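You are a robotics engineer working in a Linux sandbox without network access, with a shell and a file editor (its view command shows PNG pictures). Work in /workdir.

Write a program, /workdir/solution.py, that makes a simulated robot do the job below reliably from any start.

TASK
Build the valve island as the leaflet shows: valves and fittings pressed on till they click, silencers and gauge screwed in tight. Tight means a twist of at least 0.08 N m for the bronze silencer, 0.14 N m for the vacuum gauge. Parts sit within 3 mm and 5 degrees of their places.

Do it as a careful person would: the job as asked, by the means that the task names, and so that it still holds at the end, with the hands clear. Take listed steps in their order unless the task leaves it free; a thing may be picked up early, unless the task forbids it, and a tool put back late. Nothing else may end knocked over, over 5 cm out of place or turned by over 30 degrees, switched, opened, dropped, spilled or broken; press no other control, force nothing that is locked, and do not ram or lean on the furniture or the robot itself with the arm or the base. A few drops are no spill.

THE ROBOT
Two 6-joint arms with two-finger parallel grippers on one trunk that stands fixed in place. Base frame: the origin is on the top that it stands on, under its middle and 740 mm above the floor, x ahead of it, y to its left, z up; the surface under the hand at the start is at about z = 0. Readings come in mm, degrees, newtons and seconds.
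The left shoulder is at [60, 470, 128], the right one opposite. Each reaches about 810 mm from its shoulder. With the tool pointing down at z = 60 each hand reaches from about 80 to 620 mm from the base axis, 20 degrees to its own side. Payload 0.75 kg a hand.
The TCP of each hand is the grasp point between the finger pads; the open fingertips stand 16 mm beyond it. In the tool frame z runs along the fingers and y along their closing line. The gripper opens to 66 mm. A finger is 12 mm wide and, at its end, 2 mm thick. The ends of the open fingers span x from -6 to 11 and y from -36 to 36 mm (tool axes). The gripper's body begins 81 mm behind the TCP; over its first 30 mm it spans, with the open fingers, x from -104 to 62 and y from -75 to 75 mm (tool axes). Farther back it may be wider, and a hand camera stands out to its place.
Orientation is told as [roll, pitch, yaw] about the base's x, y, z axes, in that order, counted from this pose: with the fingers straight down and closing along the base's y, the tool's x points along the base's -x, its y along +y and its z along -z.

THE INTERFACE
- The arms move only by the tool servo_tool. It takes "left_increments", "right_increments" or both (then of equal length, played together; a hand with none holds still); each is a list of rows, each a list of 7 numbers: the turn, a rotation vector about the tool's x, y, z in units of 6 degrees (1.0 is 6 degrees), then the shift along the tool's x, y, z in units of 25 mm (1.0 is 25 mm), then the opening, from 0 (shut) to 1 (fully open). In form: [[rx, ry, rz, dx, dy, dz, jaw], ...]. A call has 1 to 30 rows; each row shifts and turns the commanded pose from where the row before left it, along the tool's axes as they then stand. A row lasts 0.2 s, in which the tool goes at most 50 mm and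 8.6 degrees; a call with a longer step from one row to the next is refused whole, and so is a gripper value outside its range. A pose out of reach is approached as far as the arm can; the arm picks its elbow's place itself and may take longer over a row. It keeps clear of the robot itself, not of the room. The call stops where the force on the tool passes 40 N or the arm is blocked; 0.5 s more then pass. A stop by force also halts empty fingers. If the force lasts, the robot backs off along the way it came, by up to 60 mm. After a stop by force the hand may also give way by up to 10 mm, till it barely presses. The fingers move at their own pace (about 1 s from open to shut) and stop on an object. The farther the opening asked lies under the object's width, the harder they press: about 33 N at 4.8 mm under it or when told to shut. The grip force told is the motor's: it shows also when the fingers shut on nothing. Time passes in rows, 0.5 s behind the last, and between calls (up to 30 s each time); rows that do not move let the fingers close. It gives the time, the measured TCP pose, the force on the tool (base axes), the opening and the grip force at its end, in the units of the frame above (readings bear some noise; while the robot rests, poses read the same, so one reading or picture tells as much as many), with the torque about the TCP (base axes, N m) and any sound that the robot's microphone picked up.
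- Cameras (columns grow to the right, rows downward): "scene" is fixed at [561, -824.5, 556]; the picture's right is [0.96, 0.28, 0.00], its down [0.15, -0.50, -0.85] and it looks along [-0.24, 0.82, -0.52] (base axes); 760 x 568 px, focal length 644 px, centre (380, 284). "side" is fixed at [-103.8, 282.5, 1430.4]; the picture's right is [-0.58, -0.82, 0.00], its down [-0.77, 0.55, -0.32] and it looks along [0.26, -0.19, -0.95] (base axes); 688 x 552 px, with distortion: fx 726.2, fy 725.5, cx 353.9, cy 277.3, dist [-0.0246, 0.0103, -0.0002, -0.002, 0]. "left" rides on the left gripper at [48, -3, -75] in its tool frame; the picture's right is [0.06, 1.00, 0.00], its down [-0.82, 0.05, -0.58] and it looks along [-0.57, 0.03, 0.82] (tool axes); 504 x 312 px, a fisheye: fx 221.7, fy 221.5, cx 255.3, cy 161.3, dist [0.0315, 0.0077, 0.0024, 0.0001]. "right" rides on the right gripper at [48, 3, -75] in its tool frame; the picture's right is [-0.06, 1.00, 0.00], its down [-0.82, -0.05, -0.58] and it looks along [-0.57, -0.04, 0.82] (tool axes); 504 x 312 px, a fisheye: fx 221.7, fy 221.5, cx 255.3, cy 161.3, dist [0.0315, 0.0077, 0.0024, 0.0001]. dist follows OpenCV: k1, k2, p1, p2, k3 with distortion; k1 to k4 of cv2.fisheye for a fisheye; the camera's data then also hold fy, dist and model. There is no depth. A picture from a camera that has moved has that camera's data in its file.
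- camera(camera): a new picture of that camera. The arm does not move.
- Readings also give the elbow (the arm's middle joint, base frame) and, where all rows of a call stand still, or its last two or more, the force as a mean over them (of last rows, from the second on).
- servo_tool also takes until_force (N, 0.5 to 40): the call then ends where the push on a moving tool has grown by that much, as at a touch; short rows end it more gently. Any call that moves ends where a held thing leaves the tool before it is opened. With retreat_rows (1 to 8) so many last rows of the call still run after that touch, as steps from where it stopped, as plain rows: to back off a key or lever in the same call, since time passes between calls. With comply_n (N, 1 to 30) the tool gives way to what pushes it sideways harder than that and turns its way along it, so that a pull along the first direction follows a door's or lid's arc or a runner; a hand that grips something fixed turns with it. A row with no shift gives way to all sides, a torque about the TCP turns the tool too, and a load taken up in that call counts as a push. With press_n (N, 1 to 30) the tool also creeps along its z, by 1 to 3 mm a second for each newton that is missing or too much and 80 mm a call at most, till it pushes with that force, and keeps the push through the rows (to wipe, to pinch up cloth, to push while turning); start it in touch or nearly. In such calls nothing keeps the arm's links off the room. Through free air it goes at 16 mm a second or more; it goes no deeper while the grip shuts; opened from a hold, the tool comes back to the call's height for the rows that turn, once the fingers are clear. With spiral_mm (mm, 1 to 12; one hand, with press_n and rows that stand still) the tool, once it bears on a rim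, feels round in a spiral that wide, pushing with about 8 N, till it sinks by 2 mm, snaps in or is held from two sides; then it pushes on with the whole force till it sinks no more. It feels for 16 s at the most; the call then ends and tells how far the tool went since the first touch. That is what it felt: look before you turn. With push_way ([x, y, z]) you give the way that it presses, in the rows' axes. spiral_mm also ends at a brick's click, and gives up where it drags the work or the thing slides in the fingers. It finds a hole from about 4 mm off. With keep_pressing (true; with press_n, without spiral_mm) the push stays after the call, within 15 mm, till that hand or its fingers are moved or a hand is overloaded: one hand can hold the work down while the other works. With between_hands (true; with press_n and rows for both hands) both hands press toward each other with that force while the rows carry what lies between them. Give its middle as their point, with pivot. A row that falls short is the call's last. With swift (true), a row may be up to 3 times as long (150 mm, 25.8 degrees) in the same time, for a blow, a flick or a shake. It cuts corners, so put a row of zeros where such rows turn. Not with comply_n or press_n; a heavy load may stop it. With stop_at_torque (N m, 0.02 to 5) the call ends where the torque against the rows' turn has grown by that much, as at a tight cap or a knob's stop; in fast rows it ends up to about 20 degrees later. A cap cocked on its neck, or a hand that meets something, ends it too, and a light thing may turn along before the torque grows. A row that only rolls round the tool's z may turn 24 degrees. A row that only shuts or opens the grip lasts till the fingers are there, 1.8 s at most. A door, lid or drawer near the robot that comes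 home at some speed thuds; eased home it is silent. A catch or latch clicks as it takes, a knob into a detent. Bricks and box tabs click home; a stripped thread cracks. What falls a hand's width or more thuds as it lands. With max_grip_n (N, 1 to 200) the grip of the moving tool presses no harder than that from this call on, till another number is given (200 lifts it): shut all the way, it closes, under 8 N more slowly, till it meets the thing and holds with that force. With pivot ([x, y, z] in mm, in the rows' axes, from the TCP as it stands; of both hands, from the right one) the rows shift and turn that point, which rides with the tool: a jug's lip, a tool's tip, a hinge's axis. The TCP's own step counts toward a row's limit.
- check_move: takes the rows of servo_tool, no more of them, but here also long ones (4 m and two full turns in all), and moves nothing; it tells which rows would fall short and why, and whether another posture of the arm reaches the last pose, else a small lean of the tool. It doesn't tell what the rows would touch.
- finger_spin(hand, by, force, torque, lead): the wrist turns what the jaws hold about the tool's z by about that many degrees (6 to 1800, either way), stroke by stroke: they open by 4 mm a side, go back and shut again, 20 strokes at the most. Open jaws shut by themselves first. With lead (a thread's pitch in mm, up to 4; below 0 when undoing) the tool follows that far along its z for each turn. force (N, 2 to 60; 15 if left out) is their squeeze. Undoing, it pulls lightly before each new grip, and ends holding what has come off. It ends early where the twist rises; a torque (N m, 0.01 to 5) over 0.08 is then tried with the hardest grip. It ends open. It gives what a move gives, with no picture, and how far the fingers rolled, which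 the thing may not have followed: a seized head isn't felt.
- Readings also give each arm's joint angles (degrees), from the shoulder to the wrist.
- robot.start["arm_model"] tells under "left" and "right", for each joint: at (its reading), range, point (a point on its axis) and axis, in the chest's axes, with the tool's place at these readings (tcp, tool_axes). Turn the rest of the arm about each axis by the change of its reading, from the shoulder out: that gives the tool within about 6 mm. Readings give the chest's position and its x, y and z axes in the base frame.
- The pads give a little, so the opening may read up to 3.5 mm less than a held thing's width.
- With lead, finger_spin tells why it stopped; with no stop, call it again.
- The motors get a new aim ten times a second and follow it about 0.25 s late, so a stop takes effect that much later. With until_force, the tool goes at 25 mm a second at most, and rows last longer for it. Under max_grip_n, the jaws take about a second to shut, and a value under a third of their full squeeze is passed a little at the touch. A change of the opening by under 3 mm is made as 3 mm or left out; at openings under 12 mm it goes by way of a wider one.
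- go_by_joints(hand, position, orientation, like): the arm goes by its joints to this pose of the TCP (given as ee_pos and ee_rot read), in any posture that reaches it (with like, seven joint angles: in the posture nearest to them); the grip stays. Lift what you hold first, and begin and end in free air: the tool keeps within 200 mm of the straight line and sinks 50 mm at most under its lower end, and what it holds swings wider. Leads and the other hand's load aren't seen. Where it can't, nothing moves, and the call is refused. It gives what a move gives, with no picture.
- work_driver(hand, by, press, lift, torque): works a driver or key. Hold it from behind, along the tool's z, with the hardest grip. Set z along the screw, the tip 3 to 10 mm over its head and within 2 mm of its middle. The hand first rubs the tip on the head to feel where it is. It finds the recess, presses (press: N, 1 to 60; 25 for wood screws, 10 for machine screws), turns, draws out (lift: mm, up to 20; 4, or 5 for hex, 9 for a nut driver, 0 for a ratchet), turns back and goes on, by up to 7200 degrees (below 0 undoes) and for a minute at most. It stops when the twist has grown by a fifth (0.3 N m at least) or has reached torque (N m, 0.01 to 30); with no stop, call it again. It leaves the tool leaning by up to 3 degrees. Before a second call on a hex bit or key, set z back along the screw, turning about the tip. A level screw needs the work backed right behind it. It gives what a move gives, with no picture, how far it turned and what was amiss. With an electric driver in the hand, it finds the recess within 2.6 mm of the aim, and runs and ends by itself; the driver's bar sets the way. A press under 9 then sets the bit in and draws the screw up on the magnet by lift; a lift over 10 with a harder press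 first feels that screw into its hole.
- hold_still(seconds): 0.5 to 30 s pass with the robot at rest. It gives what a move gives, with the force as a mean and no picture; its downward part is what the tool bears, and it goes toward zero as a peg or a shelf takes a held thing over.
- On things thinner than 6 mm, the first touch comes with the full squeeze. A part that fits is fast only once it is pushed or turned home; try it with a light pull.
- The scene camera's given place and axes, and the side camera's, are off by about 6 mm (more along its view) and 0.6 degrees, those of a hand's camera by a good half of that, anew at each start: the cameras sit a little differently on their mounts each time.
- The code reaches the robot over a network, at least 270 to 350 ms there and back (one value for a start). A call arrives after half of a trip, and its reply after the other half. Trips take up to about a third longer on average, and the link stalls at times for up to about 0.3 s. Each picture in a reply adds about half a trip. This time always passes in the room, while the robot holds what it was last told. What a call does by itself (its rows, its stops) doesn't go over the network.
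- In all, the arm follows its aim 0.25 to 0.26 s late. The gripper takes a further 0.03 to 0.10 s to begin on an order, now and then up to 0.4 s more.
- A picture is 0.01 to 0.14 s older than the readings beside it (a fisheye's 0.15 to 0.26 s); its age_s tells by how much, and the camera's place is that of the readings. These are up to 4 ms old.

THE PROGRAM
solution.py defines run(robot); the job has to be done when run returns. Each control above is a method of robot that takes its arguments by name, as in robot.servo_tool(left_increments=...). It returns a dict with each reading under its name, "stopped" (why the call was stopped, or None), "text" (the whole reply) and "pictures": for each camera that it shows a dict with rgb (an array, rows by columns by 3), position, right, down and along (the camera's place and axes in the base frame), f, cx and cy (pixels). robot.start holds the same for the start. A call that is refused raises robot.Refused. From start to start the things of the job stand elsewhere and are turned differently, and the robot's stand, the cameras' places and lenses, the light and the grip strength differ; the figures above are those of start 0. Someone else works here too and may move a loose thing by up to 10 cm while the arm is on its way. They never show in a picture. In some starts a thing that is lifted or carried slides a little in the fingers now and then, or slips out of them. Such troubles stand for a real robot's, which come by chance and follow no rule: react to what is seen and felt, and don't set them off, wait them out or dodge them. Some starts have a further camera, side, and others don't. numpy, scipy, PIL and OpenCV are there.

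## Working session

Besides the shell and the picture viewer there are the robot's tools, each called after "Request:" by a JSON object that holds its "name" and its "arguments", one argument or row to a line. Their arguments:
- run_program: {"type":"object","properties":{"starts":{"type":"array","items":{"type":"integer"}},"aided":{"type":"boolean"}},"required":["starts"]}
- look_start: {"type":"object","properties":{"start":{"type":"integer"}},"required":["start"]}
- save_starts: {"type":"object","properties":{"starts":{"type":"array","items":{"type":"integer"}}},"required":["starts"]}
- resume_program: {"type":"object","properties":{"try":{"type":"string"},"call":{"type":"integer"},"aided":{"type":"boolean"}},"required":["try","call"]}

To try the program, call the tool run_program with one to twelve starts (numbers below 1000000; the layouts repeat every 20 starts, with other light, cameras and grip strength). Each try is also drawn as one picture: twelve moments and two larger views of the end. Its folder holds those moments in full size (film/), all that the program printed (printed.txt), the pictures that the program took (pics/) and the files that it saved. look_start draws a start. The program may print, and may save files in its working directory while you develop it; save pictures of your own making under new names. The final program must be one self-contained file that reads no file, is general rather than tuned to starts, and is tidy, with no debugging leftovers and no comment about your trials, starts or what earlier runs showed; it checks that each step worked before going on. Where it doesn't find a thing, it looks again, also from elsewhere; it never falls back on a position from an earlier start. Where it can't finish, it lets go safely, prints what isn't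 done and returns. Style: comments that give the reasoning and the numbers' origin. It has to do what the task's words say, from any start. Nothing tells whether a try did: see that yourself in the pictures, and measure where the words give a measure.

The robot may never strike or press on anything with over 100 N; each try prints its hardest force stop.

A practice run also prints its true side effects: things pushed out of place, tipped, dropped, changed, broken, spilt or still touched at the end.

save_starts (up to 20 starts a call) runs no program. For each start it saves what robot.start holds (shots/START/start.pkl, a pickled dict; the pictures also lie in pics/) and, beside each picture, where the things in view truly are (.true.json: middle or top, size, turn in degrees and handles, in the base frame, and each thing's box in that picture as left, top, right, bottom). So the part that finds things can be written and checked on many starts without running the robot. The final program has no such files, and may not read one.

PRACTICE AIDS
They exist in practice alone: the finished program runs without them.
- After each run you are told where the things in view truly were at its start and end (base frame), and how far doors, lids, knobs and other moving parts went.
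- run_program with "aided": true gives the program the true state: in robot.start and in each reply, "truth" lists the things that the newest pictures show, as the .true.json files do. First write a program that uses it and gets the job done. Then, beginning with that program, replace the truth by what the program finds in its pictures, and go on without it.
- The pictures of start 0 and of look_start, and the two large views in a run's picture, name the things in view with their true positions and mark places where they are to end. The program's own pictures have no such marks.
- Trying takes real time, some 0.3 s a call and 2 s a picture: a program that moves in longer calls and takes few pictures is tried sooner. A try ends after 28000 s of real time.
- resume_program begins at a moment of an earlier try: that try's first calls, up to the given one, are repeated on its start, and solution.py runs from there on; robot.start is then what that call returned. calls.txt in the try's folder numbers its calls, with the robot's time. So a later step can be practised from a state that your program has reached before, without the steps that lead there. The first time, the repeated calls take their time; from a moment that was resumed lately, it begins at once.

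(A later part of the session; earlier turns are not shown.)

```bash
cd /workdir && cat src/j_job.py src/g_kind.py src/h_plan.py
```

```text
# ---------------------------------------------------------------- handling the parts

GRIP_HOLDS = 27     # N. A part slides in the fingers under a harder push; push fits click at about 20.


class Hands(Lookout):
    """Takes parts up and puts them down. move is the move whose part is in a hand, if any."""

    def __init__(self, robot):
        super().__init__(robot)
        self.move = None

    def spots(self, part):
        """Free places on the bench: one that both arms reach well."""
        return self.room(without=part).free_spots([(240, 0)])

    def holds(self, move):
        """Whether the fingers stand at the part's width. Their pads give by up to 3.5 mm."""
        return -4.5 < move.arm.gap - move.width < 2.5

    def look_in_hand(self, move):
        """Measures how the part sits in the hand, and returns the picture."""
        if not self.holds(move):
            raise Trouble("a %s has slipped out of the fingers" % move.part.kind.name)
        view = move.arm.look()
        held, merit = track(move.part.kind, move.held, view)
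        print("    in hand", round(merit, 2), apply(held, move.part.kind.middle) - apply(move.held, move.part.kind.middle), "tilt %.1f" % np.degrees(np.arccos(min(1, held[:3, 2] @ move.held[:3, 2]))), move.arm.gap)  #DBG
        if merit < 0.35:
            raise Trouble("a %s is not made out in the hand" % move.part.kind.name)
        move.held = held
        return view

    def withdraw(self, arm, load=None, room=None):
        """Takes a hand straight up till it is free, or as far as the arm can."""
        tool = arm.tool
        heights = hover_height(room or self.room(), tool, arm.gap, load) * [0.3, 0.5, 0.75, 1]
        way = raised(np.tile(tool, (4, 1, 1)), heights, way_out(tool))
        for goal in way[np.isfinite(arm.joints_for(way)).all(1)][-1:]:
            arm.glide(goal, rest=1)

    def pick(self, move):
        part, arm, kind, room = move.part, move.arm, move.part.kind, self.room()
        tool = part.pose @ inverse(move.held)
        way = way_out(tool)
        self.take_turn(arm, room)
        room.travel(arm, arm.joints_for(raised(tool, hover_height(room, tool, move.gap)[0] + 5, way)), move.gap)

        # Someone may have moved the part meanwhile.
        view, about, blockers = arm.look(), shift(*kind.middle), self.blockers(part.middle, part)
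        pose, merit = refine(kind, part.pose, [view], (1, 1, 1, 2, 2, 2), about, blockers)
        print("    hover", round(merit, 2), round(kind.apart(pose, part.pose), 1))  #DBG
        if merit < 0.3 or kind.apart(pose, part.pose) > 4:
            raise Trouble("a %s is not where it was" % kind.name)
        part.pose = fit_edges(part.views + 2 * [view], kind.shape, pose, (1, 1, 1, 2, 2, 2), (3, 2), about, blockers)[0]
        tool, part.views = part.pose @ inverse(move.held), []

        arm.failures.append(tool)       # till the part is seen in the hand
        arm.funnel(raised(tool, max(4, -room.spare(tool, move.gap, (6, 1, 6, 3))[0]), way), -way)
        if arm.descend(raised(tool, 0.3, way), way) > 3.2:
            raise Trouble("the fingers met something beside a %s" % kind.name)
        arm.set_gap(0, rows=3, max_grip_n=kind.squeeze)
        print("    shut", arm.gap, move.width, apply(arm.tool, FINGERTIP) - apply(tool, FINGERTIP))  #DBG
        if not self.holds(move):
            arm.set_gap(max(move.gap, arm.gap + 4), rows=2)
            raise Trouble("the fingers missed a %s" % kind.name)
        # The fingers centre the part between them; any other miss of the hand stays.
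        self.move, move.held = move, shift(*(inverse(arm.tool) @ tool)[:3, 3] * [1, 0, 1]) @ move.held
        self.withdraw(arm, move.load, self.room(without=part))
        self.look_in_hand(move)
        arm.failures.pop()

    def carry(self, move, least):
        """Carries the held part to hover at least so high over its goal."""
        room, tool = self.room(without=move.part), move.goal @ inverse(move.held)
        height = hover_height(room, tool, move.width, move.load, least)[0]
        room.travel(move.arm, move.arm.joints_for(raised(tool, height)), load=move.load)

    def let_go(self, move):
        move.part.pose = move.arm.tool @ move.held
        move.arm.set_gap(move.gap, rows=2)
        self.move = None
        self.withdraw(move.arm)

    def set_down(self, move, goals=()):
        """Lays the held part on the bench: at one of the goals, or else in any way that the grip allows."""
        arm, part, room = move.arm, move.part, self.room(without=move.part)
        move.to_seat, spots = False, self.spots(part)
        if not (len(goals) and move.aim(goals, room)) and not move.aim(resting_poses(part.kind, spots), room):
            move.goal = shift(*spots[0] - apply(arm.tool, FINGERTIP) + [0, 0, 20]) @ arm.tool @ move.held
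        self.carry(move, 20)
        try:
            self.look_in_hand(move)
            doubt = 0
        except Trouble:
            doubt = 20      # mm by which the part may hang higher or lower; the hand feels its way down through that
        tool = aligned(part.kind, arm.tool, move.held, move.goal)
        part_down = -apply(tool, move.load)[:, 2].min()
        fingers_down = 1.5 - apply(tool, np.vstack(both_fingers(FINGER[0], move.gap)))[:, 2].min()
        arm.glide(raised(tool, max(part_down, fingers_down) + 7 + doubt))
        arm.descend(raised(tool, max(part_down - doubt, fingers_down) - 0.5), step=5.0)
        print("    set", apply(arm.tool, move.load)[:, 2].min(), arm.force)  #DBG
        self.let_go(move)

    def insert(self, move):
        """Leads the held part onto its pegs or into its port, and pushes a push fit home. Tells whether it clicked.

        Pictures place it to about a millimetre, which is more than its play. So if it stays on the rim, the robot
        feels for the hole; if that fails too, the part is lifted and measured again.
        """
        arm, kind = move.arm, move.part.kind
        seat, inside = inverse(self.block) @ move.goal, kind.travel - 2.7

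        def miss():
            return apply(arm.tool, tip) - apply(tool, tip)

        for attempt in range(4):
            move.goal = self.block @ seat
            self.carry(move, kind.travel + 18)
            view = self.look_in_hand(move)
            goal = self.local_block([view], move.goal[:3, 3], [(kind.shape, view.tool @ move.held)]) @ seat
            tool = aligned(kind, arm.tool, move.held, goal)
            if not self.room(without=move.part).clear(raised(tool, kind.drop), move.width, Room.GRADES[0])[0]:
                raise Trouble("the fingers have no room at the seat of a %s" % kind.name)
            tip = apply(move.held, [0, 0, -kind.travel * kind.is_round])        # the part's end that goes first
            for _ in range(2):
                if np.linalg.norm(arm.funnel(raised(tool, kind.travel + 2), -UP, tip)[:2]) < 1:
                    break
            arm.heard.clear()
            arm.descend(raised(tool, kind.drop), UP, tip)
            # A valve's pegs resist from their very tips, so only a push tells whether they have found their holes.
            if kind is VALVES:
                self.push(arm, tool, GRIP_HOLDS, inside)
            if miss()[2] > inside and kind is not SEALS:
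                arm.relax()
                arm.seek(3 + attempt % 2)
                print("    after seek", miss(), arm.force)  #DBG
                tool = shift(*miss()[:2]) @ tool
                if kind is VALVES:
                    self.push(arm, tool, GRIP_HOLDS, inside)
            if kind is FITTINGS and miss()[2] < inside:
                self.push(arm, shift(*miss()[:2]) @ tool, GRIP_HOLDS)
            entered = miss()[2] < inside
            arm.relax()
            if "snap" in arm.heard or entered and kind is SEALS:
                return "snap" in arm.heard
            if entered:
                # The hand may have sunk only because the part gave way in the fingers. A screwed part is not pushed
                # hard enough to slide; it would have to swivel, by 25 degrees or more. A push fit that is on its way in
                # (a valve with both holes, 16 mm from its middle) may be wedged, and is better pressed on than pulled.
                self.look_in_hand(move)
                off = inverse(goal) @ arm.tool @ move.held
                print("    no click", to_vector(off))  #DBG
                lean = angle_between(off[:3, 2], UP)
                if lean < 18 if kind.twist else off[2, 3] + 16 * np.sin(np.radians(lean)) < kind.travel - 1.5:
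                    return False
            arm.glide(raised(arm.tool, 18 + max(kind.travel - miss()[2], 0)))
        raise Trouble("a %s does not go in" % kind.name)

    def push(self, arm, tool, most, rim=np.inf):
        """Pushes down toward a tool pose, harder and harder, till there is a click or the push reads most newtons.

        If a good push leaves the tool more than rim mm high, the part is taken to stand on something.
        """
        for force in (10, 15, *range(19, most + 10, 3)):
            if "snap" in arm.heard or not arm.bear(tool, force):
                break
            print("    push", force, (arm.tool - tool)[:3, 3], arm.force, arm.heard)  #DBG
            if arm.force[2] > most or force > 21 and arm.tool[2, 3] - tool[2, 3] > rim:
                break


def aligned(kind, tool, held, goal):
    """The tool pose nearest to tool that brings a part, held at this pose in the tool's frame, to goal."""
    if kind.is_round:
        pose = tool @ held
        turn = Rotation.align_vectors([goal[:3, 2]], [pose[:3, 2]])[0].as_matrix()
        goal = make_pose(turn @ pose[:3, :3], goal[:3, 3])
    return goal @ inverse(held)


# ---------------------------------------------------------------- the kinds of parts

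# Turns that lay the fingers' closing line along a part's x, y or z.
CLOSING = {"x": rot_z(90), "y": np.eye(4), "z": rot_x(90)}


def grip(point, closing, lean, depth):
    """The tool's pose in a part's frame when the fingertips reach depth beyond a point.

    The fingers close along one of the part's axes, and lean about that line by lean degrees from pointing down its z.
    """
    return shift(*point) @ CLOSING[closing] @ rot_y(lean) @ FINGERS_DOWN @ shift(*-FINGERTIP) @ shift(z=depth)


class Kind:
    """What is known of a kind of part.

    holds are rows of: point, closing, width, leans, depths (see grip), a cost, and a further cost for fitting it so.
    seats are its places on the block, and travel is how far the pegs or the port guide it there. rests are the poses
    in which it may be put on the bench, and perches further ones in which it may be found.
    It is spotted by its telltale colours, which cover some blur mm round a point at the height heart on its z.
    It is gripped with squeeze newtons, let go drop mm over its seat, and pressed from above at the point crown.
    One that is screwed in is tight at twist N m, and is run down with a grip of clutch newtons.
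    """

    def __init__(self, name, shape, holds, seats, travel, rests, telltale, blur, heart, crown, is_round=False,
                 twins=(np.eye(4),), spins=(0,), perches=(), squeeze=200, drop=0.0, twist=0.0, clutch=0):
        self.name, self.shape, self.travel, self.rests, self.is_round = name, shape, travel, rests, is_round
        self.telltale, self.blur, self.heart = telltale, blur, shift(z=heart)
        self.squeeze, self.drop, self.crown, self.twist, self.clutch = squeeze, drop, crown, twist, clutch
        self.lies = [*rests, *perches]
        self.seats = [shift(*seat) for seat in seats]
        self.twins = np.array(twins)        # turns that leave it as it was
        self.spins = spins                  # turns about its axis from which a fit catches its hexagon
        self.corners = np.vstack([solid.corners for solid in shape.solids])
        self.middle = (self.corners.min(0) + self.corners.max(0)) / 2
        self.skin = np.vstack([skin(solid.corners, 4) for solid in shape.solids if not solid.flat])
        points, normals, colours, areas = shape.patches(100)
        layers = np.array([LAYERS.index(colour) for colour in colours])
        self.patches = np.float32(points), np.float32(normals), layers, np.float32(areas)
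        # A shallow grip costs more, and so does fitting a part with a tool that leans far.
        rows = [(grip(point, closing, lean, depth) @ shift(*FINGERTIP) @ rot_z(half_turn) @ shift(*-FINGERTIP), width,
                 cost + 0.25 * (max(depths) - depth) + 2 * (0 < depth < 2), further + 2 * (abs(lean) > 55))
                for point, closing, width, leans, depths, cost, further in holds for lean in leans for depth in depths
                for half_turn in ((0,) if is_round and closing != "z" else (0, 180))]
        self.grips, self.widths, self.costs, self.fitting_costs = (np.array(column) for column in zip(*rows))
        # The camera, at (48, 0, -75) in the tool's frame, can't tell a round part's tilt from along its axis.
        end_on = angle_between((self.grips @ [48, 0, -75, 1])[:, :3] - self.middle, UP) < 15
        self.fitting_costs = self.fitting_costs + 3 * is_round * end_on

    def tidy(self, pose):
        """The same placing of the part, told so that a seal's z points up and a round part's y lies level."""
        if self.is_round:
            return pose @ rot_z(np.degrees(np.arctan2(pose[2, 1], pose[2, 0])))
        return max((pose @ twin for twin in self.twins), key=lambda twin: round(twin[2, 2], 3))

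    def apart(self, pose, other):
        """How far (mm) the part's ends lie apart in two poses."""
        ends = self.corners * [0, 0, 1] if self.is_round else self.corners
        return min(np.linalg.norm(apply(pose @ twin, ends) - apply(other, ends), axis=1).max() for twin in self.twins)


LEANS = np.arange(-140, 141, 10)
SEAL_MIDDLE = shift(z=1.85)
# A seal is so thin that its grips count from the lower corner of the 10.3 mm wide fingertips. It is gripped lightly,
# so that it keeps its shape, and falls the last bit down its pegs.
SEALS = Kind("valve seal", SEAL,
             holds=[((0, 0, low + 5.15 * abs(np.sin(np.radians(lean)))), closing, width, [lean], [0],
                     0.2 * (low + 1.5), 0)
                    for low in (0.9, -1.5) for closing, width in (("x", 24), ("y", 56)) for lean in range(-50, 51, 10)],
             seats=[(x, 18, BLOCK_TOP) for x in STATIONS[::-1]], travel=15, rests=[np.eye(4)],
             telltale=["seal"], blur=12, heart=2, crown=(0, 0, 3.7), squeeze=12, drop=3.0,
             twins=[SEAL_MIDDLE @ rot_z(a) @ rot_y(b) @ inverse(SEAL_MIDDLE) for a in (0, 180) for b in (0, 180)])
# Grips along z serve only to get a part out of a tight place. None of a valve's comes near its blue button.
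# The higher up a part is gripped, the sooner it swivels in the fingers when it is pushed.
VALVES = Kind("solenoid valve", VALVE,
              holds=[((0, 0, 20), "y", 56, LEANS, (3, 7), 0, 0),
                     ((0, 6, 22), "x", 22, LEANS, (3, 7), 0, 0),
                     ((0, 0, 9), "y", 56, LEANS[np.abs(LEANS) > 45], (3, 7), 1.5, 0),
                     ((0, 15.2, 40), "y", 25, LEANS, (3, 7), 2, 20),
                     ((0, 15.2, 26.7), "z", 53.5, LEANS[np.abs(LEANS) > 50], (3, 7), 1, 0)],
              seats=[(x, 18, BLOCK_TOP + 4) for x in STATIONS], travel=11,
              rests=[np.eye(4), shift(z=11) @ rot_y(90), shift(z=11) @ rot_y(-90)],
              telltale=["white", "black"], blur=14, heart=21, crown=(0, 9, 53.5))
FITTINGS = Kind("push-in fitting", FITTING,
                holds=[((0, 0, 10), "y", 16, LEANS, (2, 4), 0, 0),
                       ((0, 0, 5.7), "z", 30, [0], (1.5, 3.5), 1, 0)],
                seats=[(x, FITTING_ROW, BLOCK_TOP) for x in STATIONS[::-1]], travel=10, rests=[shift(z=8) @ rot_y(90)],
                telltale=["blue"], blur=4, heart=19, crown=(0, 0, 20.8), is_round=True)
# The twists are the task's. The light grips for running down slip round the part before its thread can strip.
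SILENCERS = Kind("bronze silencer", SILENCER,
                 holds=[((0, 0, 18), "y", 19, LEANS, (1.5, 3, 5), 0, 0),
                        ((0, 0, 25), "y", 19, LEANS, (1.5, 3, 5), 0.2, 0.5),
                        ((0, 0, 32), "y", 19, LEANS, (3, 5), 1, 2),
                        ((0, 0, 15), "z", 46, [0], (1.5, 4), 1, 0)],
                 seats=[(x, y, BLOCK_TOP) for x, y in SILENCER_PORTS], travel=8, rests=[shift(z=10) @ rot_y(90)],
                 telltale=["bronze", "brass"], blur=8, heart=18, crown=(0, 0, 37.8), is_round=True,
                 spins=(0, 20, 40), twist=0.08, clutch=14)
GAUGES = Kind("vacuum gauge", GAUGE,
              holds=[((0, 0, 24), "y", 42, LEANS, (3, 6), 0, 0),
                     ((0, 0, 13.1), "z", 42, [0], (1.5, 4), 2, 0)],
              seats=[(*GAUGE_PORT, BLOCK_TOP)], travel=8, rests=[shift(z=21) @ rot_y(90)],
              telltale=["white", "black", "bronze", "tote"], blur=12, heart=26, crown=(0, 0, 34), is_round=True,
              spins=(0, 30), perches=[shift(z=8), shift(z=34) @ rot_y(180)], twist=0.14, clutch=10)
KINDS = (SEALS, VALVES, FITTINGS, SILENCERS, GAUGES)        # in the leaflet's order


# ---------------------------------------------------------------- choosing grips

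AZIMUTHS = np.array([rot_z(angle) for angle in range(0, 360, 15)])
REGRIP = 5.0        # what a further move costs, on the scale of rate()


def way_out(tools):
    """The steepest way up on which the open fingers slide past what lies between them."""
    closing = tools[..., :3, 1]
    return unit(UP - closing * closing[..., 2:])


def hover_height(room, tools, gap, load=None, least=25):
    """How far above each pose the hand is free to swing. Beside a wall or the robot's post no height is enough."""
    heights = -room.spare(tools, gap, Room.HOVER, load)
    return np.maximum(least, np.where(heights < 200, heights, 70))


def rate(arm, tools, widths, room, least=25):
    """What it costs to grip or let go at each tool pose (inf where it can't be done), and its grade of clearance."""
    lean = angle_between(tools[..., :3, 2], -UP)
    tilt = np.degrees(np.arcsin(np.clip(np.abs(tools[..., 2, 1]), 0, 1)))       # of the closing line
    q = arm.joints_for(tools)
    usable = (lean < 62) & (tilt < 40) & room.allows(arm, q)
    grades = np.zeros(usable.shape, int)
    for width in np.unique(widths):
        these = usable & (widths == width)
        grades[these] = room.grade(tools[these], width)
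        these &= grades > 0
        hover = raised(tools[these], hover_height(room, tools[these], opening(width, 4), least=least) + 5)
        grades[these] *= room.allows(arm, arm.joints_for(hover)) & room.clear(hover, opening(width, 4), Room.HOVER)
    # Beside tight room, what costs is a tool that leans far, a stretched or folded arm, and joints near their limits.
    cost = (np.array([np.inf, 11, 6, 2, 0])[grades] + (lean / 45) ** 4 + (lean / 45) ** 2 + (tilt / 12) ** 2
            + np.maximum(50 - q[..., 2], 0) / 8 + np.maximum(q[..., 2] - 135, 0) / 6 + np.maximum(q[..., 2] - FOLDED, 0)
            + np.maximum(q[..., 4] - 112, 0) / 8 + np.maximum(30 - q[..., 4], 0) / 8
            + (q[..., 3] / 80) ** 2 + (q[..., 5] / 160) ** 4)
    for failed in arm.failures:
        cost += 4 * ((np.linalg.norm(tools[..., :3, 3] - failed[:3, 3], axis=-1) < 12)
                     & ((tools[..., :3, :3] * failed[:3, :3]).sum((-1, -2)) > 2.85))        # within 22 degrees
    return np.where(grades > 0, cost, np.inf), grades


def rate_grips(arm, kind, pose, room, least=25):
    """The cost, tool pose and grade of each of a kind's grips with the part at pose.

    A round part can be gripped from any side, and the best side is taken.
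    """
    tools = pose @ (AZIMUTHS if kind.is_round else AZIMUTHS[:1])[:, None] @ kind.grips
    cost, grades = rate(arm, tools, kind.widths, room, least)
    side, index = cost.argmin(0), np.arange(len(kind.grips))
    return cost[side, index] + kind.costs, tools[side, index], grades[side, index]


def resting_poses(kind, spots):
    return [kind.tidy(shift(*spot) @ rot_z(yaw) @ rest)
            for spot in spots for rest in kind.rests for yaw in range(0, 360, 30)]


class Move:
    """One pick and place.

    held is the part's pose in the tool's frame and goal its pose at the end, on the seat or on the bench. cost is that
    of the whole chain of moves that this one begins.
    """

    def __init__(self, part, arm, width, gap, held, goal, to_seat, cost):
        self.part, self.arm, self.width, self.gap = part, arm, width, gap
        self.held, self.goal, self.to_seat, self.cost = held, goal, to_seat, cost

    @property
    def load(self):
        return apply(self.held, self.part.kind.skin)

    def aim(self, goals, room):
        """Takes the best of some goals for the part as it is held now. Tells whether any of them can be reached."""
        kind = self.part.kind
        helds = self.held @ (AZIMUTHS if kind.is_round else kind.twins)
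        tools = raised(np.array(goals)[:, None] @ np.linalg.inv(helds), kind.drop)
        cost, grades = rate(self.arm, tools, self.width, room, kind.travel + 18 if self.to_seat else 25)
        best = np.unravel_index(cost.argmin(), cost.shape)
        if np.isfinite(cost[best]):
            self.goal, self.held, self.gap = goals[best[0]], helds[best[1]], opening(self.width, grades[best])
        return np.isfinite(cost[best])


def plan_move(arms, part, seat, room, spots):
    """The first move of the cheapest chain that takes a part to a seat, by way of rests on the bench's free spots.

    With no seat, the part only goes to one of the spots.
    """
    def node(pose, lift, least=25, further=0):
        costs, tools, grades = zip(*(rate_grips(arm, kind, raised(pose, lift), room, least) for arm in arms))
        return lift, np.ravel(np.add(costs, further)), np.concatenate(tools), np.concatenate(grades)

    kind = part.kind
    nodes = [node(kind.tidy(part.pose), room.sunk(apply(part.pose, kind.skin)))]
    if not np.isfinite(nodes[0][1]).any():
        return None
    if seat is not None:
        nodes += [node(seat @ twin, kind.drop, kind.travel + 18, kind.fitting_costs)
                  for twin in kind.twins if twin[2, 2] > 0]
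    seats = len(nodes)
    if min([(nodes[0][1] + entry[1]).min() for entry in nodes[1:]], default=np.inf) > REGRIP + 2:
        nodes += [node(pose, kind.drop / 2) for pose in resting_poses(kind, spots)]
    costs = np.array([entry[1] for entry in nodes])
    hops = np.array([(cost + costs).min(1) for cost in costs]) + REGRIP
    np.fill_diagonal(hops, np.inf)
    hops[:, 0] = np.inf
    to_go = np.full(len(nodes), np.inf)
    to_go[1:None if seat is None else seats] = 0
    for _ in range(3):
        to_go = np.minimum(to_go, (hops + to_go).min(1))
    if not np.isfinite(to_go[0]):
        return None
    following = (hops[0] + to_go).argmin()
    index = (costs[0] + costs[following]).argmin()
    (sunk, _, picks, grades), (lift, _, puts, _) = nodes[0], nodes[following]
    held, width = inverse(picks[index]) @ raised(part.pose, sunk), kind.widths[index % len(kind.grips)]
    return Move(part, arms[index // len(kind.grips)], width, opening(width, grades[index]), held,
                raised(puts[index], -lift) @ held, following < seats, to_go[0])
```

```bash
cd /workdir && cat src/f_find.py src/e_room.py; cat dev/dbg.py dev/e22.py
```

```text
# ---------------------------------------------------------------- finding things by colour and outline

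# Each material's mean and spread, measured against the trays' grey so that a camera's cast and gain drop out:
# warmth (blue to orange), tint (red to green), brightness (all as logarithms) and speckle.
COLOURS = {
    "tray": ((0.00, 0.00, 0.0, 0.09), (0.025, 0.015, 0.35, 0.06)),
    "wood": ((0.40, 0.00, 0.0, 0.10), (0.06, 0.02, 0.35, 0.06)),
    "white": ((0.11, -0.015, 0.2, 0.11), (0.04, 0.015, 0.5, 0.07)),
    "black": ((0.08, -0.015, -1.1, 0.14), (0.09, 0.04, 0.35, 0.08)),
    "bronze": ((0.32, -0.015, -0.3, 0.32), (0.08, 0.025, 0.4, 0.05)),
    "brass": ((0.71, 0.20, -0.5, 0.24), (0.15, 0.07, 0.45, 0.12)),
    "seal": ((0.95, -0.36, -0.45, 0.12), (0.15, 0.07, 0.3, 0.09)),
    "blue": ((-0.48, -0.12, -0.9, 0.23), (0.14, 0.06, 0.45, 0.09)),
    "tote": ((-0.13, 0.00, -0.9, 0.10), (0.06, 0.03, 0.45, 0.07)),
}
LAYERS = list(COLOURS) + ["metal", "hole"]


def tones(view):
    logs = np.log(view.image + 6)
    grey = np.log(view.rgb.astype(np.float32).mean(2) + 6)
    speckle = cv2.medianBlur(np.abs(cv2.GaussianBlur(grey, (0, 0), 0.7) - cv2.GaussianBlur(grey, (0, 0), 2)), 5)
    mix = np.float32([[0.617, -0.787, 0], [0.170, 1.404, 1], [-0.787, -0.617, 0]])
    return np.dstack([logs @ mix, np.sqrt(speckle)])


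def tray_grey(views):
    """The trays' tone in one camera. The bench's wood is the commonest warm tone, and the trays are 0.4 colder."""
    values = np.vstack([tones(view)[::3, ::3][view.free[::3, ::3]] for view in views])
    mode = np.array([0.4, 0.0, 0.0])
    for widths in ((0.12, 0.08, 0.05, 0.04), (0.04, 0.03, 0.02, 0.02)):
        for width in widths:
            weight = np.exp(-0.5 * ((values[:, :2] - mode[:2]) ** 2).sum(1) / width ** 2)
            mode = weight @ values[:, :3] / (weight.sum() + 1e-9)
        found, mode = mode, mode - [0.4, 0, 0]
    return np.r_[found, 0]


def materials(view):
    """For each of LAYERS a picture of the evidence for it, from -100 to 100; it is 0 where nothing can be seen."""
    if view.layers is None:
        values = tones(view) - np.float32(view.arm.grey)
        # Student's distribution, whose long tails allow for shadows and highlights.
        odds = np.array([(1 + (((values - np.float32(mean)) / np.float32(spread)) ** 2).sum(2) / 8) ** -6
                         / np.prod(spread) for mean, spread in COLOURS.values()])
        chances = dict(zip(COLOURS, odds / (odds.sum(0) + 1)))
        # An overexposed pixel has lost its tone, and the sharp edges of black things pass for speckle.
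        burnt = np.clip((view.image.max(2) - 236) / 12, 0, 1) * (view.image.min(2) > 205)
        chances = {name: chance * (1 - burnt) + burnt * (name == "white") for name, chance in chances.items()}
        chances["black"] += 0.7 * chances["bronze"] * np.clip(-0.8 - 2 * values[..., 2], 0, 1)
        # Bare metal mirrors what is round it, so its colour tells little; a hole's tells nothing.
        chances["metal"] = (0.5 + 0.3 * (chances["white"] + chances["bronze"])
                            - 0.2 * (chances["tray"] + chances["wood"]))
        chances["hole"] = np.full_like(chances["metal"], 0.5)
        view.layers = np.int8([np.rint(200 * cv2.GaussianBlur(chances[name], (0, 0), 0.8) - 100) * view.free
                               for name in LAYERS])
    return view.layers


def colour_match(kind, poses, views):
    """For each pose, how well the pictures have the part's colours where it would show: from -1 to 1."""
    points, normals, layers, areas = kind.patches
    total = np.zeros(len(poses))
    for view in views:
        local = np.float32(inverse(view.camera) @ poses)
        placed = points @ local[:, :3, :3].transpose(0, 2, 1) + local[:, None, :3, 3]
        shown = np.maximum(0, -(unit(placed) * (normals @ local[:, :3, :3].transpose(0, 2, 1))).sum(2)) * areas
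        pixels = (view.pixels(placed) + 0.5).astype(int)
        evidence = materials(view)
        total += (shown * evidence[layers, pixels[..., 1].clip(0, evidence.shape[1] - 1),
                                   pixels[..., 0].clip(0, evidence.shape[2] - 1)]).sum(1) / 100
    return total / max(len(views), 1) / (areas.sum() / 4)       # on average a body shows a quarter of its surface


def colour_votes(names, radius, points, views, known):
    """For each point the share of some colours within radius of it, on average over the near and steep views.

    Where one of the known bodies shows, a picture has no say.
    """
    votes, total = np.zeros(len(points)), np.full(len(points), 0.3)
    for view in views:
        sights = points - view.camera[:3, 3]
        distance = np.linalg.norm(sights, axis=1)
        near = np.flatnonzero((distance < 340) & (sights[:, 2] < -0.6 * distance) & (sights @ view.camera[:3, 2] > 0))
        if len(near):
            free = np.float32(view.free)
            for corners in known:
                view.paint(free, corners, 0)
            pixels = view.project(points[near])
            weight = (200 / distance[near]) ** 2 * sample(free, pixels)
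            colour = free * sum(np.float32(materials(view)[LAYERS.index(name)]) + 100 for name in names) / 200
            blur = radius * view.focal[0] / np.percentile(distance[near], 25)
            votes[near] += weight * sample(cv2.GaussianBlur(colour, (0, 0), blur), pixels)
            total[near] += weight
    return votes / total


def jostle(poses, spread, about):
    """Each pose moved at random by about spread, along and round the axes of about."""
    steps = np.random.default_rng(len(poses)).normal(0, spread, (len(poses), 6))
    moves = np.tile(np.eye(4), (len(poses), 1, 1))
    moves[:, :3, :3], moves[:, :3, 3] = Rotation.from_rotvec(steps[:, 3:], degrees=True).as_matrix(), steps[:, :3]
    return poses @ about @ moves @ inverse(about)


def refine(kind, pose, views, spread, about, blockers=()):
    """A part's pose near a guess, by its edges, and that pose's merit. Above 0.7 it is sure, under 0.5 wrong.

    The merit is the share of edges found, with half of the colour match added.
    """
    fits = [fit_edges(views, kind.shape, pose @ rot_z(spin), spread, (5, 4, 3, 2, 1.5), rot_z(-spin) @ about, blockers)
            for spin in kind.spins]
    pose, share, _ = max(fits, key=lambda fit: fit[1])
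    return pose, share + 0.5 * float(colour_match(kind, pose[None], views)[0])


def locate(kind, poses, views, spread, about, blockers=()):
    """As refine, from many guesses. The best climb to where the colours fit, and the edges decide among them."""
    poses = poses[np.argsort(-colour_match(kind, poses, views))[:14]]
    for stage in range(8):
        tried = jostle(np.repeat(poses, 24, 0), np.minimum(spread, [3.5] * 3 + [17] * 3) * 0.75 ** stage, about)
        tried = tried.reshape(-1, 24, 4, 4)
        tried[:, 0] = poses
        scores = colour_match(kind, tried.reshape(-1, 4, 4), views).reshape(-1, 24)
        poses = tried[np.arange(len(poses)), scores.argmax(1)][np.argsort(-scores.max(1))[:13 - stage]]
    fits = []
    for pose in poses:
        if all(kind.apart(pose, other) > 3 for other, _ in fits):
            fits.append(refine(kind, pose, views, np.minimum(spread, [3] * 3 + [9] * 3), about, blockers))
    return max(fits, key=lambda fit: fit[1])


def search(kind, near, views, floor, blockers=()):
    """As locate, for a part that may be turned any way and whose heart is near a point, over a floor of some height."""
    spread = [3 + 0.25 * kind.blur] * 3 + [120] * 3
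    poses = jostle(np.tile(shift(*near) @ inverse(kind.heart), (2400, 1, 1)), spread, kind.heart)
    # Half of the guesses lie as the part would on a level floor.
    rests = np.array([shift(*near[:2], floor) @ rot_z(yaw) @ rest for rest in kind.lies for yaw in range(0, 360, 6)])
    rests[:, :2, 3] -= (rests @ kind.heart)[:, :2, 3] - near[:2]
    poses[::2] = jostle(rests[np.arange(1200) % len(rests)], spread[:3] + [5, 5, 5], kind.heart)
    return locate(kind, poses, views, spread, kind.heart, blockers)


def track(kind, held, view):
    """The pose of a part in the hand, in the tool's frame, and its merit.

    From where it was, the part can slide and swivel between the fingers, and a round one may be turned any way about
    its axis. It can hardly move across the fingers.
    """
    about, spread = inverse(held) @ shift(*FINGERTIP), np.array([1.5, 0.4, 1.5, 1.5, 5, 1.5])
    if kind.is_round and abs(held[1, 2]) < 0.5:
        about, spread[5] = shift(z=about[2, 3]) @ rot_z(heading(held[1, :2]) - 90), 12
    guess, wide = view.tool @ held, spread * [3, 1, 3, 1, 3, 1]
    pose, merit = refine(kind, guess, [view], spread, about)
    # Edges are caught from 2 mm off, so slides are tried in steps of 3 mm. The colours catch a wide swivel.
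    fits = [fit_edges([view], kind.shape, view.tool @ shift(x, 0, z) @ held, spread, (5, 3), about)
            for x, z, _ in grid((-9, 9), (-9, 9), 3) if 0 < np.hypot(x, z) < 10]
    fits = [refine(kind, fit[0], [view], spread, about) for fit in sorted(fits, key=lambda fit: -fit[1])[:4]]
    if max(merit, *(fit[1] for fit in fits)) < 0.7:
        fits.append(locate(kind, jostle(np.tile(guess, (1000, 1, 1)), wide, about), [view], wide, about))
    # Seen end-on, a wrong fit can be up to 0.17 better by chance, and one that leans the other way just as good.
    gains = [other_merit - merit - 0.008 * angle_between(other[:3, 2], guess[:3, 2]) for other, other_merit in fits]
    if max(gains) > 0.17:
        print("      track wide", round(merit, 2), round(fits[np.argmax(gains)][1], 2), round(kind.apart(pose, fits[np.argmax(gains)][0]), 1))  #DBG
        pose, merit = fits[np.argmax(gains)]
    return inverse(view.tool) @ pose, merit


# ---------------------------------------------------------------- keeping clear

def opening(width, grade):
    """How far to open for a part; the more room there is, the wider."""
    return min(FULL_GAP, width + max(5, 3 * grade))


class Room:
    """All that stands on the bench as a map of heights. What is clear at one height is then clear above it, too."""

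    CELL, CORNER, CELLS = 2.0, np.array([-200.0, -1000.0]), (520, 1000)
    # Margins (mm): of the fingers sideways and downward, then of the rest of the hand. The least lets a fingertip
    # graze. Long moves stray by up to a centimetre, and so keep the widest.
    GRADES = ((0, -0.7, 3, 2), (2, 0.4, 4, 3), (4, 0.5, 6, 6), (6, 0.5, 10, 10))
    HOVER, ALONGSIDE, UNDER_WAY = (10, 6, 10, 10), (14, 18, 4, 20), (14, 18, 20, 20)

    def __init__(self, ground, bodies):
        """ground is a height or a map of heights; bodies are the corners of convex things that stand on it."""
        self.heights, self.grown = np.full(self.CELLS, ground, np.float32), {}
        for corners in bodies:
            cells = (corners[:, :2] - self.CORNER) / self.CELL
            first = np.clip(np.floor(cells.min(0)), 0, np.array(self.CELLS) - 1).astype(int)
            covered = np.zeros(np.clip(np.ceil(cells.max(0)) + 1, 1, self.CELLS).astype(int) - first, np.uint8)
            cv2.fillConvexPoly(covered, cv2.convexHull(np.int32((cells - first)[:, ::-1] * 8)), 1, shift=3)
            i, j = (np.argwhere(covered) + first).T
            roofs = ConvexHull(corners, qhull_options="QJ").equations
            roofs = np.unique(roofs[roofs[:, 2] > 0.3].round(4), axis=0)
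            tops = -((np.c_[i, j] * self.CELL + self.CORNER) @ roofs[:, :2].T + roofs[:, 3]) / roofs[:, 2]
            self.heights[i, j] = np.maximum(self.heights[i, j], tops.min(1, initial=corners[:, 2].max()))

    @classmethod
    def places(cls, z=0.0):
        """The middles of all cells."""
        return np.dstack([np.indices(cls.CELLS).transpose(1, 2, 0) * cls.CELL + cls.CORNER, np.full(cls.CELLS, z)])

    def height(self, points, margin=0):
        """The greatest height within margin of each point, or with a negative margin the least."""
        if margin not in self.grown:
            reach = np.arange(-int(abs(margin) / self.CELL), int(abs(margin) / self.CELL) + 1) * self.CELL
            disc = np.uint8(np.hypot(reach, reach[:, None]) < abs(margin) + 0.9)
            self.grown[margin] = (cv2.erode if margin < 0 else cv2.dilate)(self.heights, disc)
        i, j = (np.clip((points[..., k] - self.CORNER[k]) / self.CELL + 0.5, 0, self.CELLS[k] - 1).astype(int)
                for k in (0, 1))
        return self.grown[margin][i, j]

    def floor(self, points):
        """The height that a part at each point would lie on: narrow things such as sockets don't count."""
        if "floor" not in self.grown:
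            self.grown["floor"] = cv2.morphologyEx(self.heights, cv2.MORPH_OPEN, np.ones((13, 13)))
        return self.height(points, "floor")

    def sunk(self, points):
        """How deep a resting body's points seem to lie in what bears it. Measured heights err by up to 3 mm."""
        return float(np.clip((self.height(points, -4) - points[:, 2]).max(), -1.5, 3))

    def headroom(self, tools, points, margin):
        """For each pose, how far points that ride with it stay above all within margin of them."""
        found = []
        for part in np.array_split(np.float32(tools).reshape(-1, 4, 4), np.size(tools) // 4000 + 1):
            placed = np.float32(points) @ part[:, :3, :3].transpose(0, 2, 1) + part[:, None, :3, 3]
            found.append((placed[..., 2] - self.height(placed, margin)).min(1))
        return np.concatenate(found)

    def spare(self, tools, gap, margins, load=None):
        """For each tool pose, how far the hand (and the points of its load) could sink and still keep the margins."""
        fingers = np.vstack(both_fingers(FINGER_SKIN, gap) + ([] if load is None else [load]))
        return np.minimum(self.headroom(tools, HAND_SKIN, margins[2]) - margins[3],
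                          self.headroom(tools, fingers, margins[0]) - margins[1])

    def clear(self, tools, gap, margins, load=None):
        return self.spare(tools, gap, margins, load) > 0

    def knee_is_free(self, arm, q):
        """An upper arm that leans back puts its knee, 300 mm up and 80 mm thick, behind the shoulder."""
        waist, lean = np.radians(np.nan_to_num([SIGN[arm.side] * q[..., 0], q[..., 1]]))
        upper_arm = np.stack([np.sin(lean) * np.cos(waist), np.sin(lean) * np.sin(waist), np.cos(lean)], -1)
        knee = shoulder_of(arm.side) + 300 * upper_arm
        return self.height(knee, 56) < knee[..., 2]

    def allows(self, arm, q):
        return ((q >= JOINT_LOW) & (q <= JOINT_HIGH)).all(-1) & self.knee_is_free(arm, q)

    def grade(self, tools, width):
        """For each tool pose the best grade of clearance (0 for none) that it keeps while it closes on a width."""
        grades = np.where(self.clear(tools, width, self.GRADES[0]), 0, -1)
        for number, margins in enumerate(self.GRADES):
            left = np.flatnonzero(grades == number)
            grades[left] += self.clear(tools[left], opening(width, number + 1), margins)
        return grades.clip(0)

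    def route(self, arm, goal, gaps, load):
        """The joint angles to pass on the way to goal: while rising as far as is needed, crossing, and coming down."""
        def is_clear(start, end, margins, skip=0):
            count = int(np.abs((end - start) * [1, 1, 1, 0.5, 0.5, 0.3]).max() / 1.5) + 2 + skip
            path = np.linspace(start, end, count)[skip:]
            tools = np.array([forward(arm.side, q + arm.offset) for q in path])
            return (self.knee_is_free(arm, path[2:-2]).all()
                    and all(self.clear(tools, gap, margins, load).all() for gap in gaps))

        def lifted(q):
            """The postures straight above q; where the arm can't keep the tool's lean, shoulder or elbow lift it."""
            tool, found = forward(arm.side, q + arm.offset), {0: q}
            for lift in (20, 40, 70, 110, 160, 230):
                bent = q - [[0, lift / 7, 0, 0, 0, 0], [0, 0, lift / 5, 0, 0, 0]]
                choices = np.vstack([arm.joints_for(shift(z=lift) @ tool), bent.clip(JOINT_LOW, JOINT_HIGH)])
                choices = choices[self.allows(arm, choices) & (np.abs(choices - q).max(1) < 60)]
                found.update({lift: choice for choice in choices[:1]})
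            return found

        # Lifting is no help against a wall, so there the way leads round by some posture to the side.
        detours = np.random.default_rng(0).normal([0, -15, 0, 0, 0, 0], [20, 15, 20, 20, 15, 50], (200, 6))
        detours += (arm.q + goal) / 2
        detours = detours[self.allows(arm, detours) & (detours[:, 2] < FOLDED)]
        detours = detours[np.argsort(np.abs(detours - arm.q).sum(1) + np.abs(detours - goal).sum(1))]
        above = lifted(arm.q), lifted(goal)
        for margins in (self.UNDER_WAY, self.ALONGSIDE):
            starts, ends = ({lift: q for lift, q in each.items() if is_clear(q, q, margins)} for each in above)
            lifts = sorted(((a, b) for a in starts for b in ends), key=lambda pair: sum(pair) + 0.1 * max(pair))
            options = [(pair, []) for pair in lifts] + [(pair, [q]) for pair in lifts[:1] for q in detours]
            for (first, last), by in options:
                way = [starts[first], *by, ends[last]]
                if all(is_clear(a, b, margins) for a, b in zip(way, way[1:])):
                    margins is self.UNDER_WAY and not by or print("      route", margins, first, last, len(by))  #DBG
                    return way[:first > 0], way[1:], [goal] * (last > 0)
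        # A hand that is right next to a wall can only be led away from it.
        start, end = (each[max(lift for lift in each if lift <= 110)] for each in above)
        for by in detours:
            if is_clear(start, by, self.ALONGSIDE, 3) and is_clear(end, by, self.ALONGSIDE, 3):
                print("      route escape")  #DBG
                return [start], [by, end], [goal]
        raise Trouble("no free way")

    def travel(self, arm, goal, gap=None, load=None):
        """Takes an arm to goal. The fingers go to a new opening on the way, while the hand is up."""
        if not np.isfinite(goal).all():
            raise Trouble("a place is out of reach")
        changing = gap is not None and abs(gap - arm.gap) > 3
        rise, cross, descend = self.route(arm, goal, [arm.gap, gap] if changing else [arm.gap], load)
        if changing:
            done = not rise or arm.swing(rise)
            arm.jaw = min(1.0, gap / FULL_GAP)
            done = done and arm.swing(cross, rest=2) and (not descend or arm.swing(descend, rest=1))
        else:
            done = arm.swing(rise + cross + descend, rest=1)
        if not done:
            raise Trouble("the arm was stopped on its way")

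    def free_spots(self, wishes):
        """For each wished place the nearest one with 70 mm of bare bench all round."""
        places = self.places()[::5, ::5].reshape(-1, 3)
        places = places[self.height(places, 70) < 1]
        return [places[np.linalg.norm(places[:, :2] - wish, axis=1).argmin()] for wish in wishes]

    def in_sight(self, eyes, targets):
        """For each eye and target, whether nothing that is higher than the target's place stands between them."""
        lines = targets[:, None] + (eyes[:, None] - targets)[:, :, None] * np.linspace(0.08, 1, 16)[:, None]
        tops = self.height(lines, 4)
        return ((lines[..., 2] > tops) | (tops <= self.height(targets, 4)[:, None] + 1)).all(2)

    def showing(self, views, point, count):
        """Up to count of the pictures that show a point and what is round it, from near and from different sides."""
        eyes = np.array([view.camera[:3, 3] for view in views]).reshape(-1, 3)
        round_it = point + 14 * np.vstack([np.eye(3), -np.eye(3)])
        worth = (np.array([view.is_free(view.project(round_it)).mean() ** 3 for view in views])
                 * self.in_sight(eyes, point[None])[:, 0] / np.linalg.norm(eyes - point, axis=1) ** 2
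                 * unit(eyes - point)[:, 2])
        chosen, least = [], 0.08 * worth.max(initial=0)
        while len(chosen) < count and worth.max(initial=0) > least:
            best = worth.argmax()
            chosen.append(views[best])
            worth *= np.minimum(1, 2 * np.linalg.norm(unit(eyes - point) - unit(eyes[best] - point), axis=1))
        return chosen

    def viewpoints(self, arm, targets, count, distances, taken=()):
        """Joint angles from which the hand's camera sees each of the targets from count well spread sides.

        Pictures already taken count too. A target shows best just above the fingertips, some 12 to 22 degrees over
        the picture's middle.
        """
        random, draws = np.random.default_rng(int(arm.reply["clock"])), 600 + 10 * len(targets)
        aims = targets[random.integers(len(targets), size=draws)]
        turns = (Rotation.from_euler("z", heading((aims - shoulder_of(arm.side)).T)[:, None], degrees=True)
                 * Rotation.from_rotvec(random.normal(0, [16, 22, 0], (draws, 3)), degrees=True)
                 * Rotation.from_euler("z", random.uniform(-130, 130, (draws, 1)), degrees=True))
        tools = np.tile(FINGERS_DOWN, (draws, 1, 1))
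        tools[:, :3, :3] = turns.as_matrix() @ FINGERS_DOWN[:3, :3]
        cameras = tools @ arm.mount
        rays = unit(np.c_[random.uniform(-0.35, 0.35, draws), random.uniform(-0.4, -0.2, draws), np.ones(draws)])
        rays = (cameras[:, :3, :3] @ rays[..., None])[..., 0]
        tools[:, :3, 3] = aims - rays * random.uniform(*distances, (draws, 1)) - cameras[:, :3, 3]
        q = arm.joints_for(tools)
        good = self.allows(arm, q) & (q[:, 2] < FOLDED) & (np.abs(q[:, 3]) < 70)
        good[good] = self.clear(tools[good], FULL_GAP, self.UNDER_WAY)
        q = q[good]
        cameras = np.array([view.camera for view in taken] + list(tools[good] @ arm.mount)).reshape(-1, 4, 4)

        sights = targets - cameras[:, None, :3, 3]
        local = unit(sights @ cameras[:, :3, :3])
        # A target counts as shown if it lies above the fingers, well inside the picture, and is seen from above.
        shown = ((local[..., 1] < -0.08) & (local[..., 1] > -0.55) & (local[..., 2] > 0.68)
                 & (unit(sights)[..., 2] < -0.6) & (np.linalg.norm(sights, axis=2) < 1.3 * distances[1])
                 & self.in_sight(cameras[:, :3, 3], targets))
        sights, novelty, seen = unit(sights), np.full(shown.shape, 0.8), np.zeros(len(targets))
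        chosen, at = [], arm.q
        for step in range(len(cameras) * bool(len(q))):
            best = step
            if step >= len(taken):
                gain = (novelty * shown * (seen < count))[len(taken):].sum(1)
                if gain.max() < 0.1 + 0.008 * len(targets):
                    break
                best = (gain / gain.max() - np.abs(q - at).max(1) / 320).argmax()
                at = q[best]
                chosen.append(at)
                best += len(taken)
            seen += shown[best] * (novelty[best] > 0.1)
            novelty = np.where(shown[best], np.minimum(novelty, np.linalg.norm(sights - sights[best], axis=2)), novelty)
        return chosen


# ---- development only
import pickle, time, base64, zlib
np.set_printoptions(suppress=True, linewidth=170, precision=2)
LOG = []; ARMS = []; CALLS = [0]; RESUME = None; CAP = [3000]; STATES = None; ONLY = None
def note(kind, **k): LOG.append(dict(kind=kind, call=CALLS[0], **k))
def save(): pickle.dump(LOG, open('log.pkl', 'wb'))
def where():
    import sys
    f = sys._getframe(2); names = []
    while f and len(names) < 4: names.append(f.f_code.co_name); f = f.f_back
    return names
def look(self):
    o = self.robot.camera(camera=self.side); pic = o['pictures'][self.side]; CALLS[0] += 1
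    m = getattr(JOB[0], 'move', None) if JOB else None
    note('cam', h=self.side, pic={k: v for k, v in pic.items() if k != 'rgb'}, q=self.q.copy(), gap=self.gap, offset=self.offset.copy(), mount=self.mount.copy(), told=self.told_mount,
         truth=o.get('truth'), tag=where(), clock=self.reply['clock'], grey=getattr(self, 'grey', None), held=m and (m.part.kind.name, m.held.copy(), m.goal.copy()),
         parts=[(p.kind.name, p.pose.copy(), p.seat) for p in JOB[0].parts], block=JOB[0].block, furniture=dict(JOB[0].furniture))
    return View(pic, self)
Arm.look = look
_call = Arm.call
def call(self, control, **arguments):
    if self.reply['clock'] > CAP[0]: raise SystemError('time cap')
    r = _call(self, control, **arguments); CALLS[0] += 1
    if r.get('heard'): print('      heard', r['heard'], 'in', where()[1:4], r['clock'])
    note('call', h=self.side, control=control, args=arguments, reply={k: v for k, v in r.items() if k not in ('pictures', 'truth')}, command=self.command.copy(), q=self.q.copy(), offset=self.offset.copy(), tag=where())
    return r
Arm.call = call
ARM_KEYS = ('offset', 'mount', 'finger_mount', 'told_mount', 'grey', 'command', 'way', 'jaw', 'failures')
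def note_state(self):
    import copy
    if self.move is None:
        note('state', state=copy.deepcopy(dict(job={k: getattr(self, k) for k in ('furniture', 'block', 'leaflet', 'walls', 'unseen')}, arms=[{k: getattr(a, k) for k in ARM_KEYS} for a in self.arms],
             parts=[(p.kind.name, p.pose, p.seat, p.fast, p.checked) for p in self.parts])))
        print('  [call %d pic %d]' % (CALLS[0], sum(e['kind'] == 'cam' for e in LOG)))
Job.note_state = note_state
def restore(job, state):
    job.__dict__.update(state['job']); K = {k.name: k for k in KINDS}
    for a, s in zip(job.arms, state['arms']): a.__dict__.update(s)
    for name, pose, seat, fast, checked in state['parts']:
        p = Part(K[name], pose); p.seat, p.fast, p.checked = seat, fast, checked; job.parts.append(p)
JOB = []
_init = Job.__init__
def init(self, robot):
    JOB[:] = [self]
    pics = robot.start.setdefault('pictures', {})
    for h in ('left', 'right'):
        if h not in pics: pics[h] = robot.camera(camera=h)['pictures'][h]; note('skip'); CALLS[0] += 1
    _init(self, robot); ARMS[:] = self.arms
    note('start', start={k: v for k, v in robot.start.items() if k != 'pictures'}, pics={h: {k: v for k, v in p.items() if k != 'rgb'} for h, p in pics.items()})
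Job.__init__ = init
_build = Job.build
def build(self):
    if STATES:
        key = np.r_[self.robot.start['left_ee_pos'], self.robot.start['right_ee_pos']]
        states = pickle.loads(zlib.decompress(base64.b64decode(STATES)))
        n = min(states, key=lambda n: np.abs(states[n]['key'] - key).max()); print('cached', n, np.abs(states[n]['key'] - key).max())
        restore(self, states[n]); self.focus = self.block[:3, 3]
        for a in self.arms: a.resync()
        if ONLY: self.is_done = lambda kind, number, old=self.is_done: (KINDS.index(kind), number) not in ONLY or old(kind, number)
        return self.assemble()
    if RESUME is None: return _build(self)
    restore(self, pickle.loads(zlib.decompress(base64.b64decode(RESUME)))); self.focus = self.block[:3, 3]; self.assemble()
Job.build = build
run2 = run
def run(robot):
    try: run2(robot)
    except Exception:
        import traceback; print(traceback.format_exc()[-900:])
    finally: save(); print('cpu', time.process_time(), 'clock', max(a.reply['clock'] for a in ARMS)); print(' ' * 3000)
def truth_of(view_arm, name, near):
    t = [t for t in (LOG and [e for e in LOG if e['kind'] == 'cam'][-1]['truth'] or []) if t['name'] == name]
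    t = min(t, key=lambda t: np.linalg.norm(np.subtract(t['centre'], near)), default=None)
    return t if t and np.linalg.norm(np.subtract(t['centre'], near)) < 20 else None
CAP[0]=3600
def _true(name):
    old=getattr(Job,name)
    def new(self, part, *a):
        try: old(self, part, *a)
        finally:
            t=truth_of(None, part.kind.name, part.middle)
            if t: print('    TRUE', name, t['centre'], 'tilt', t.get('tilt',0))
    setattr(Job,name,new)
_true('glance'); _true('inspect')
```

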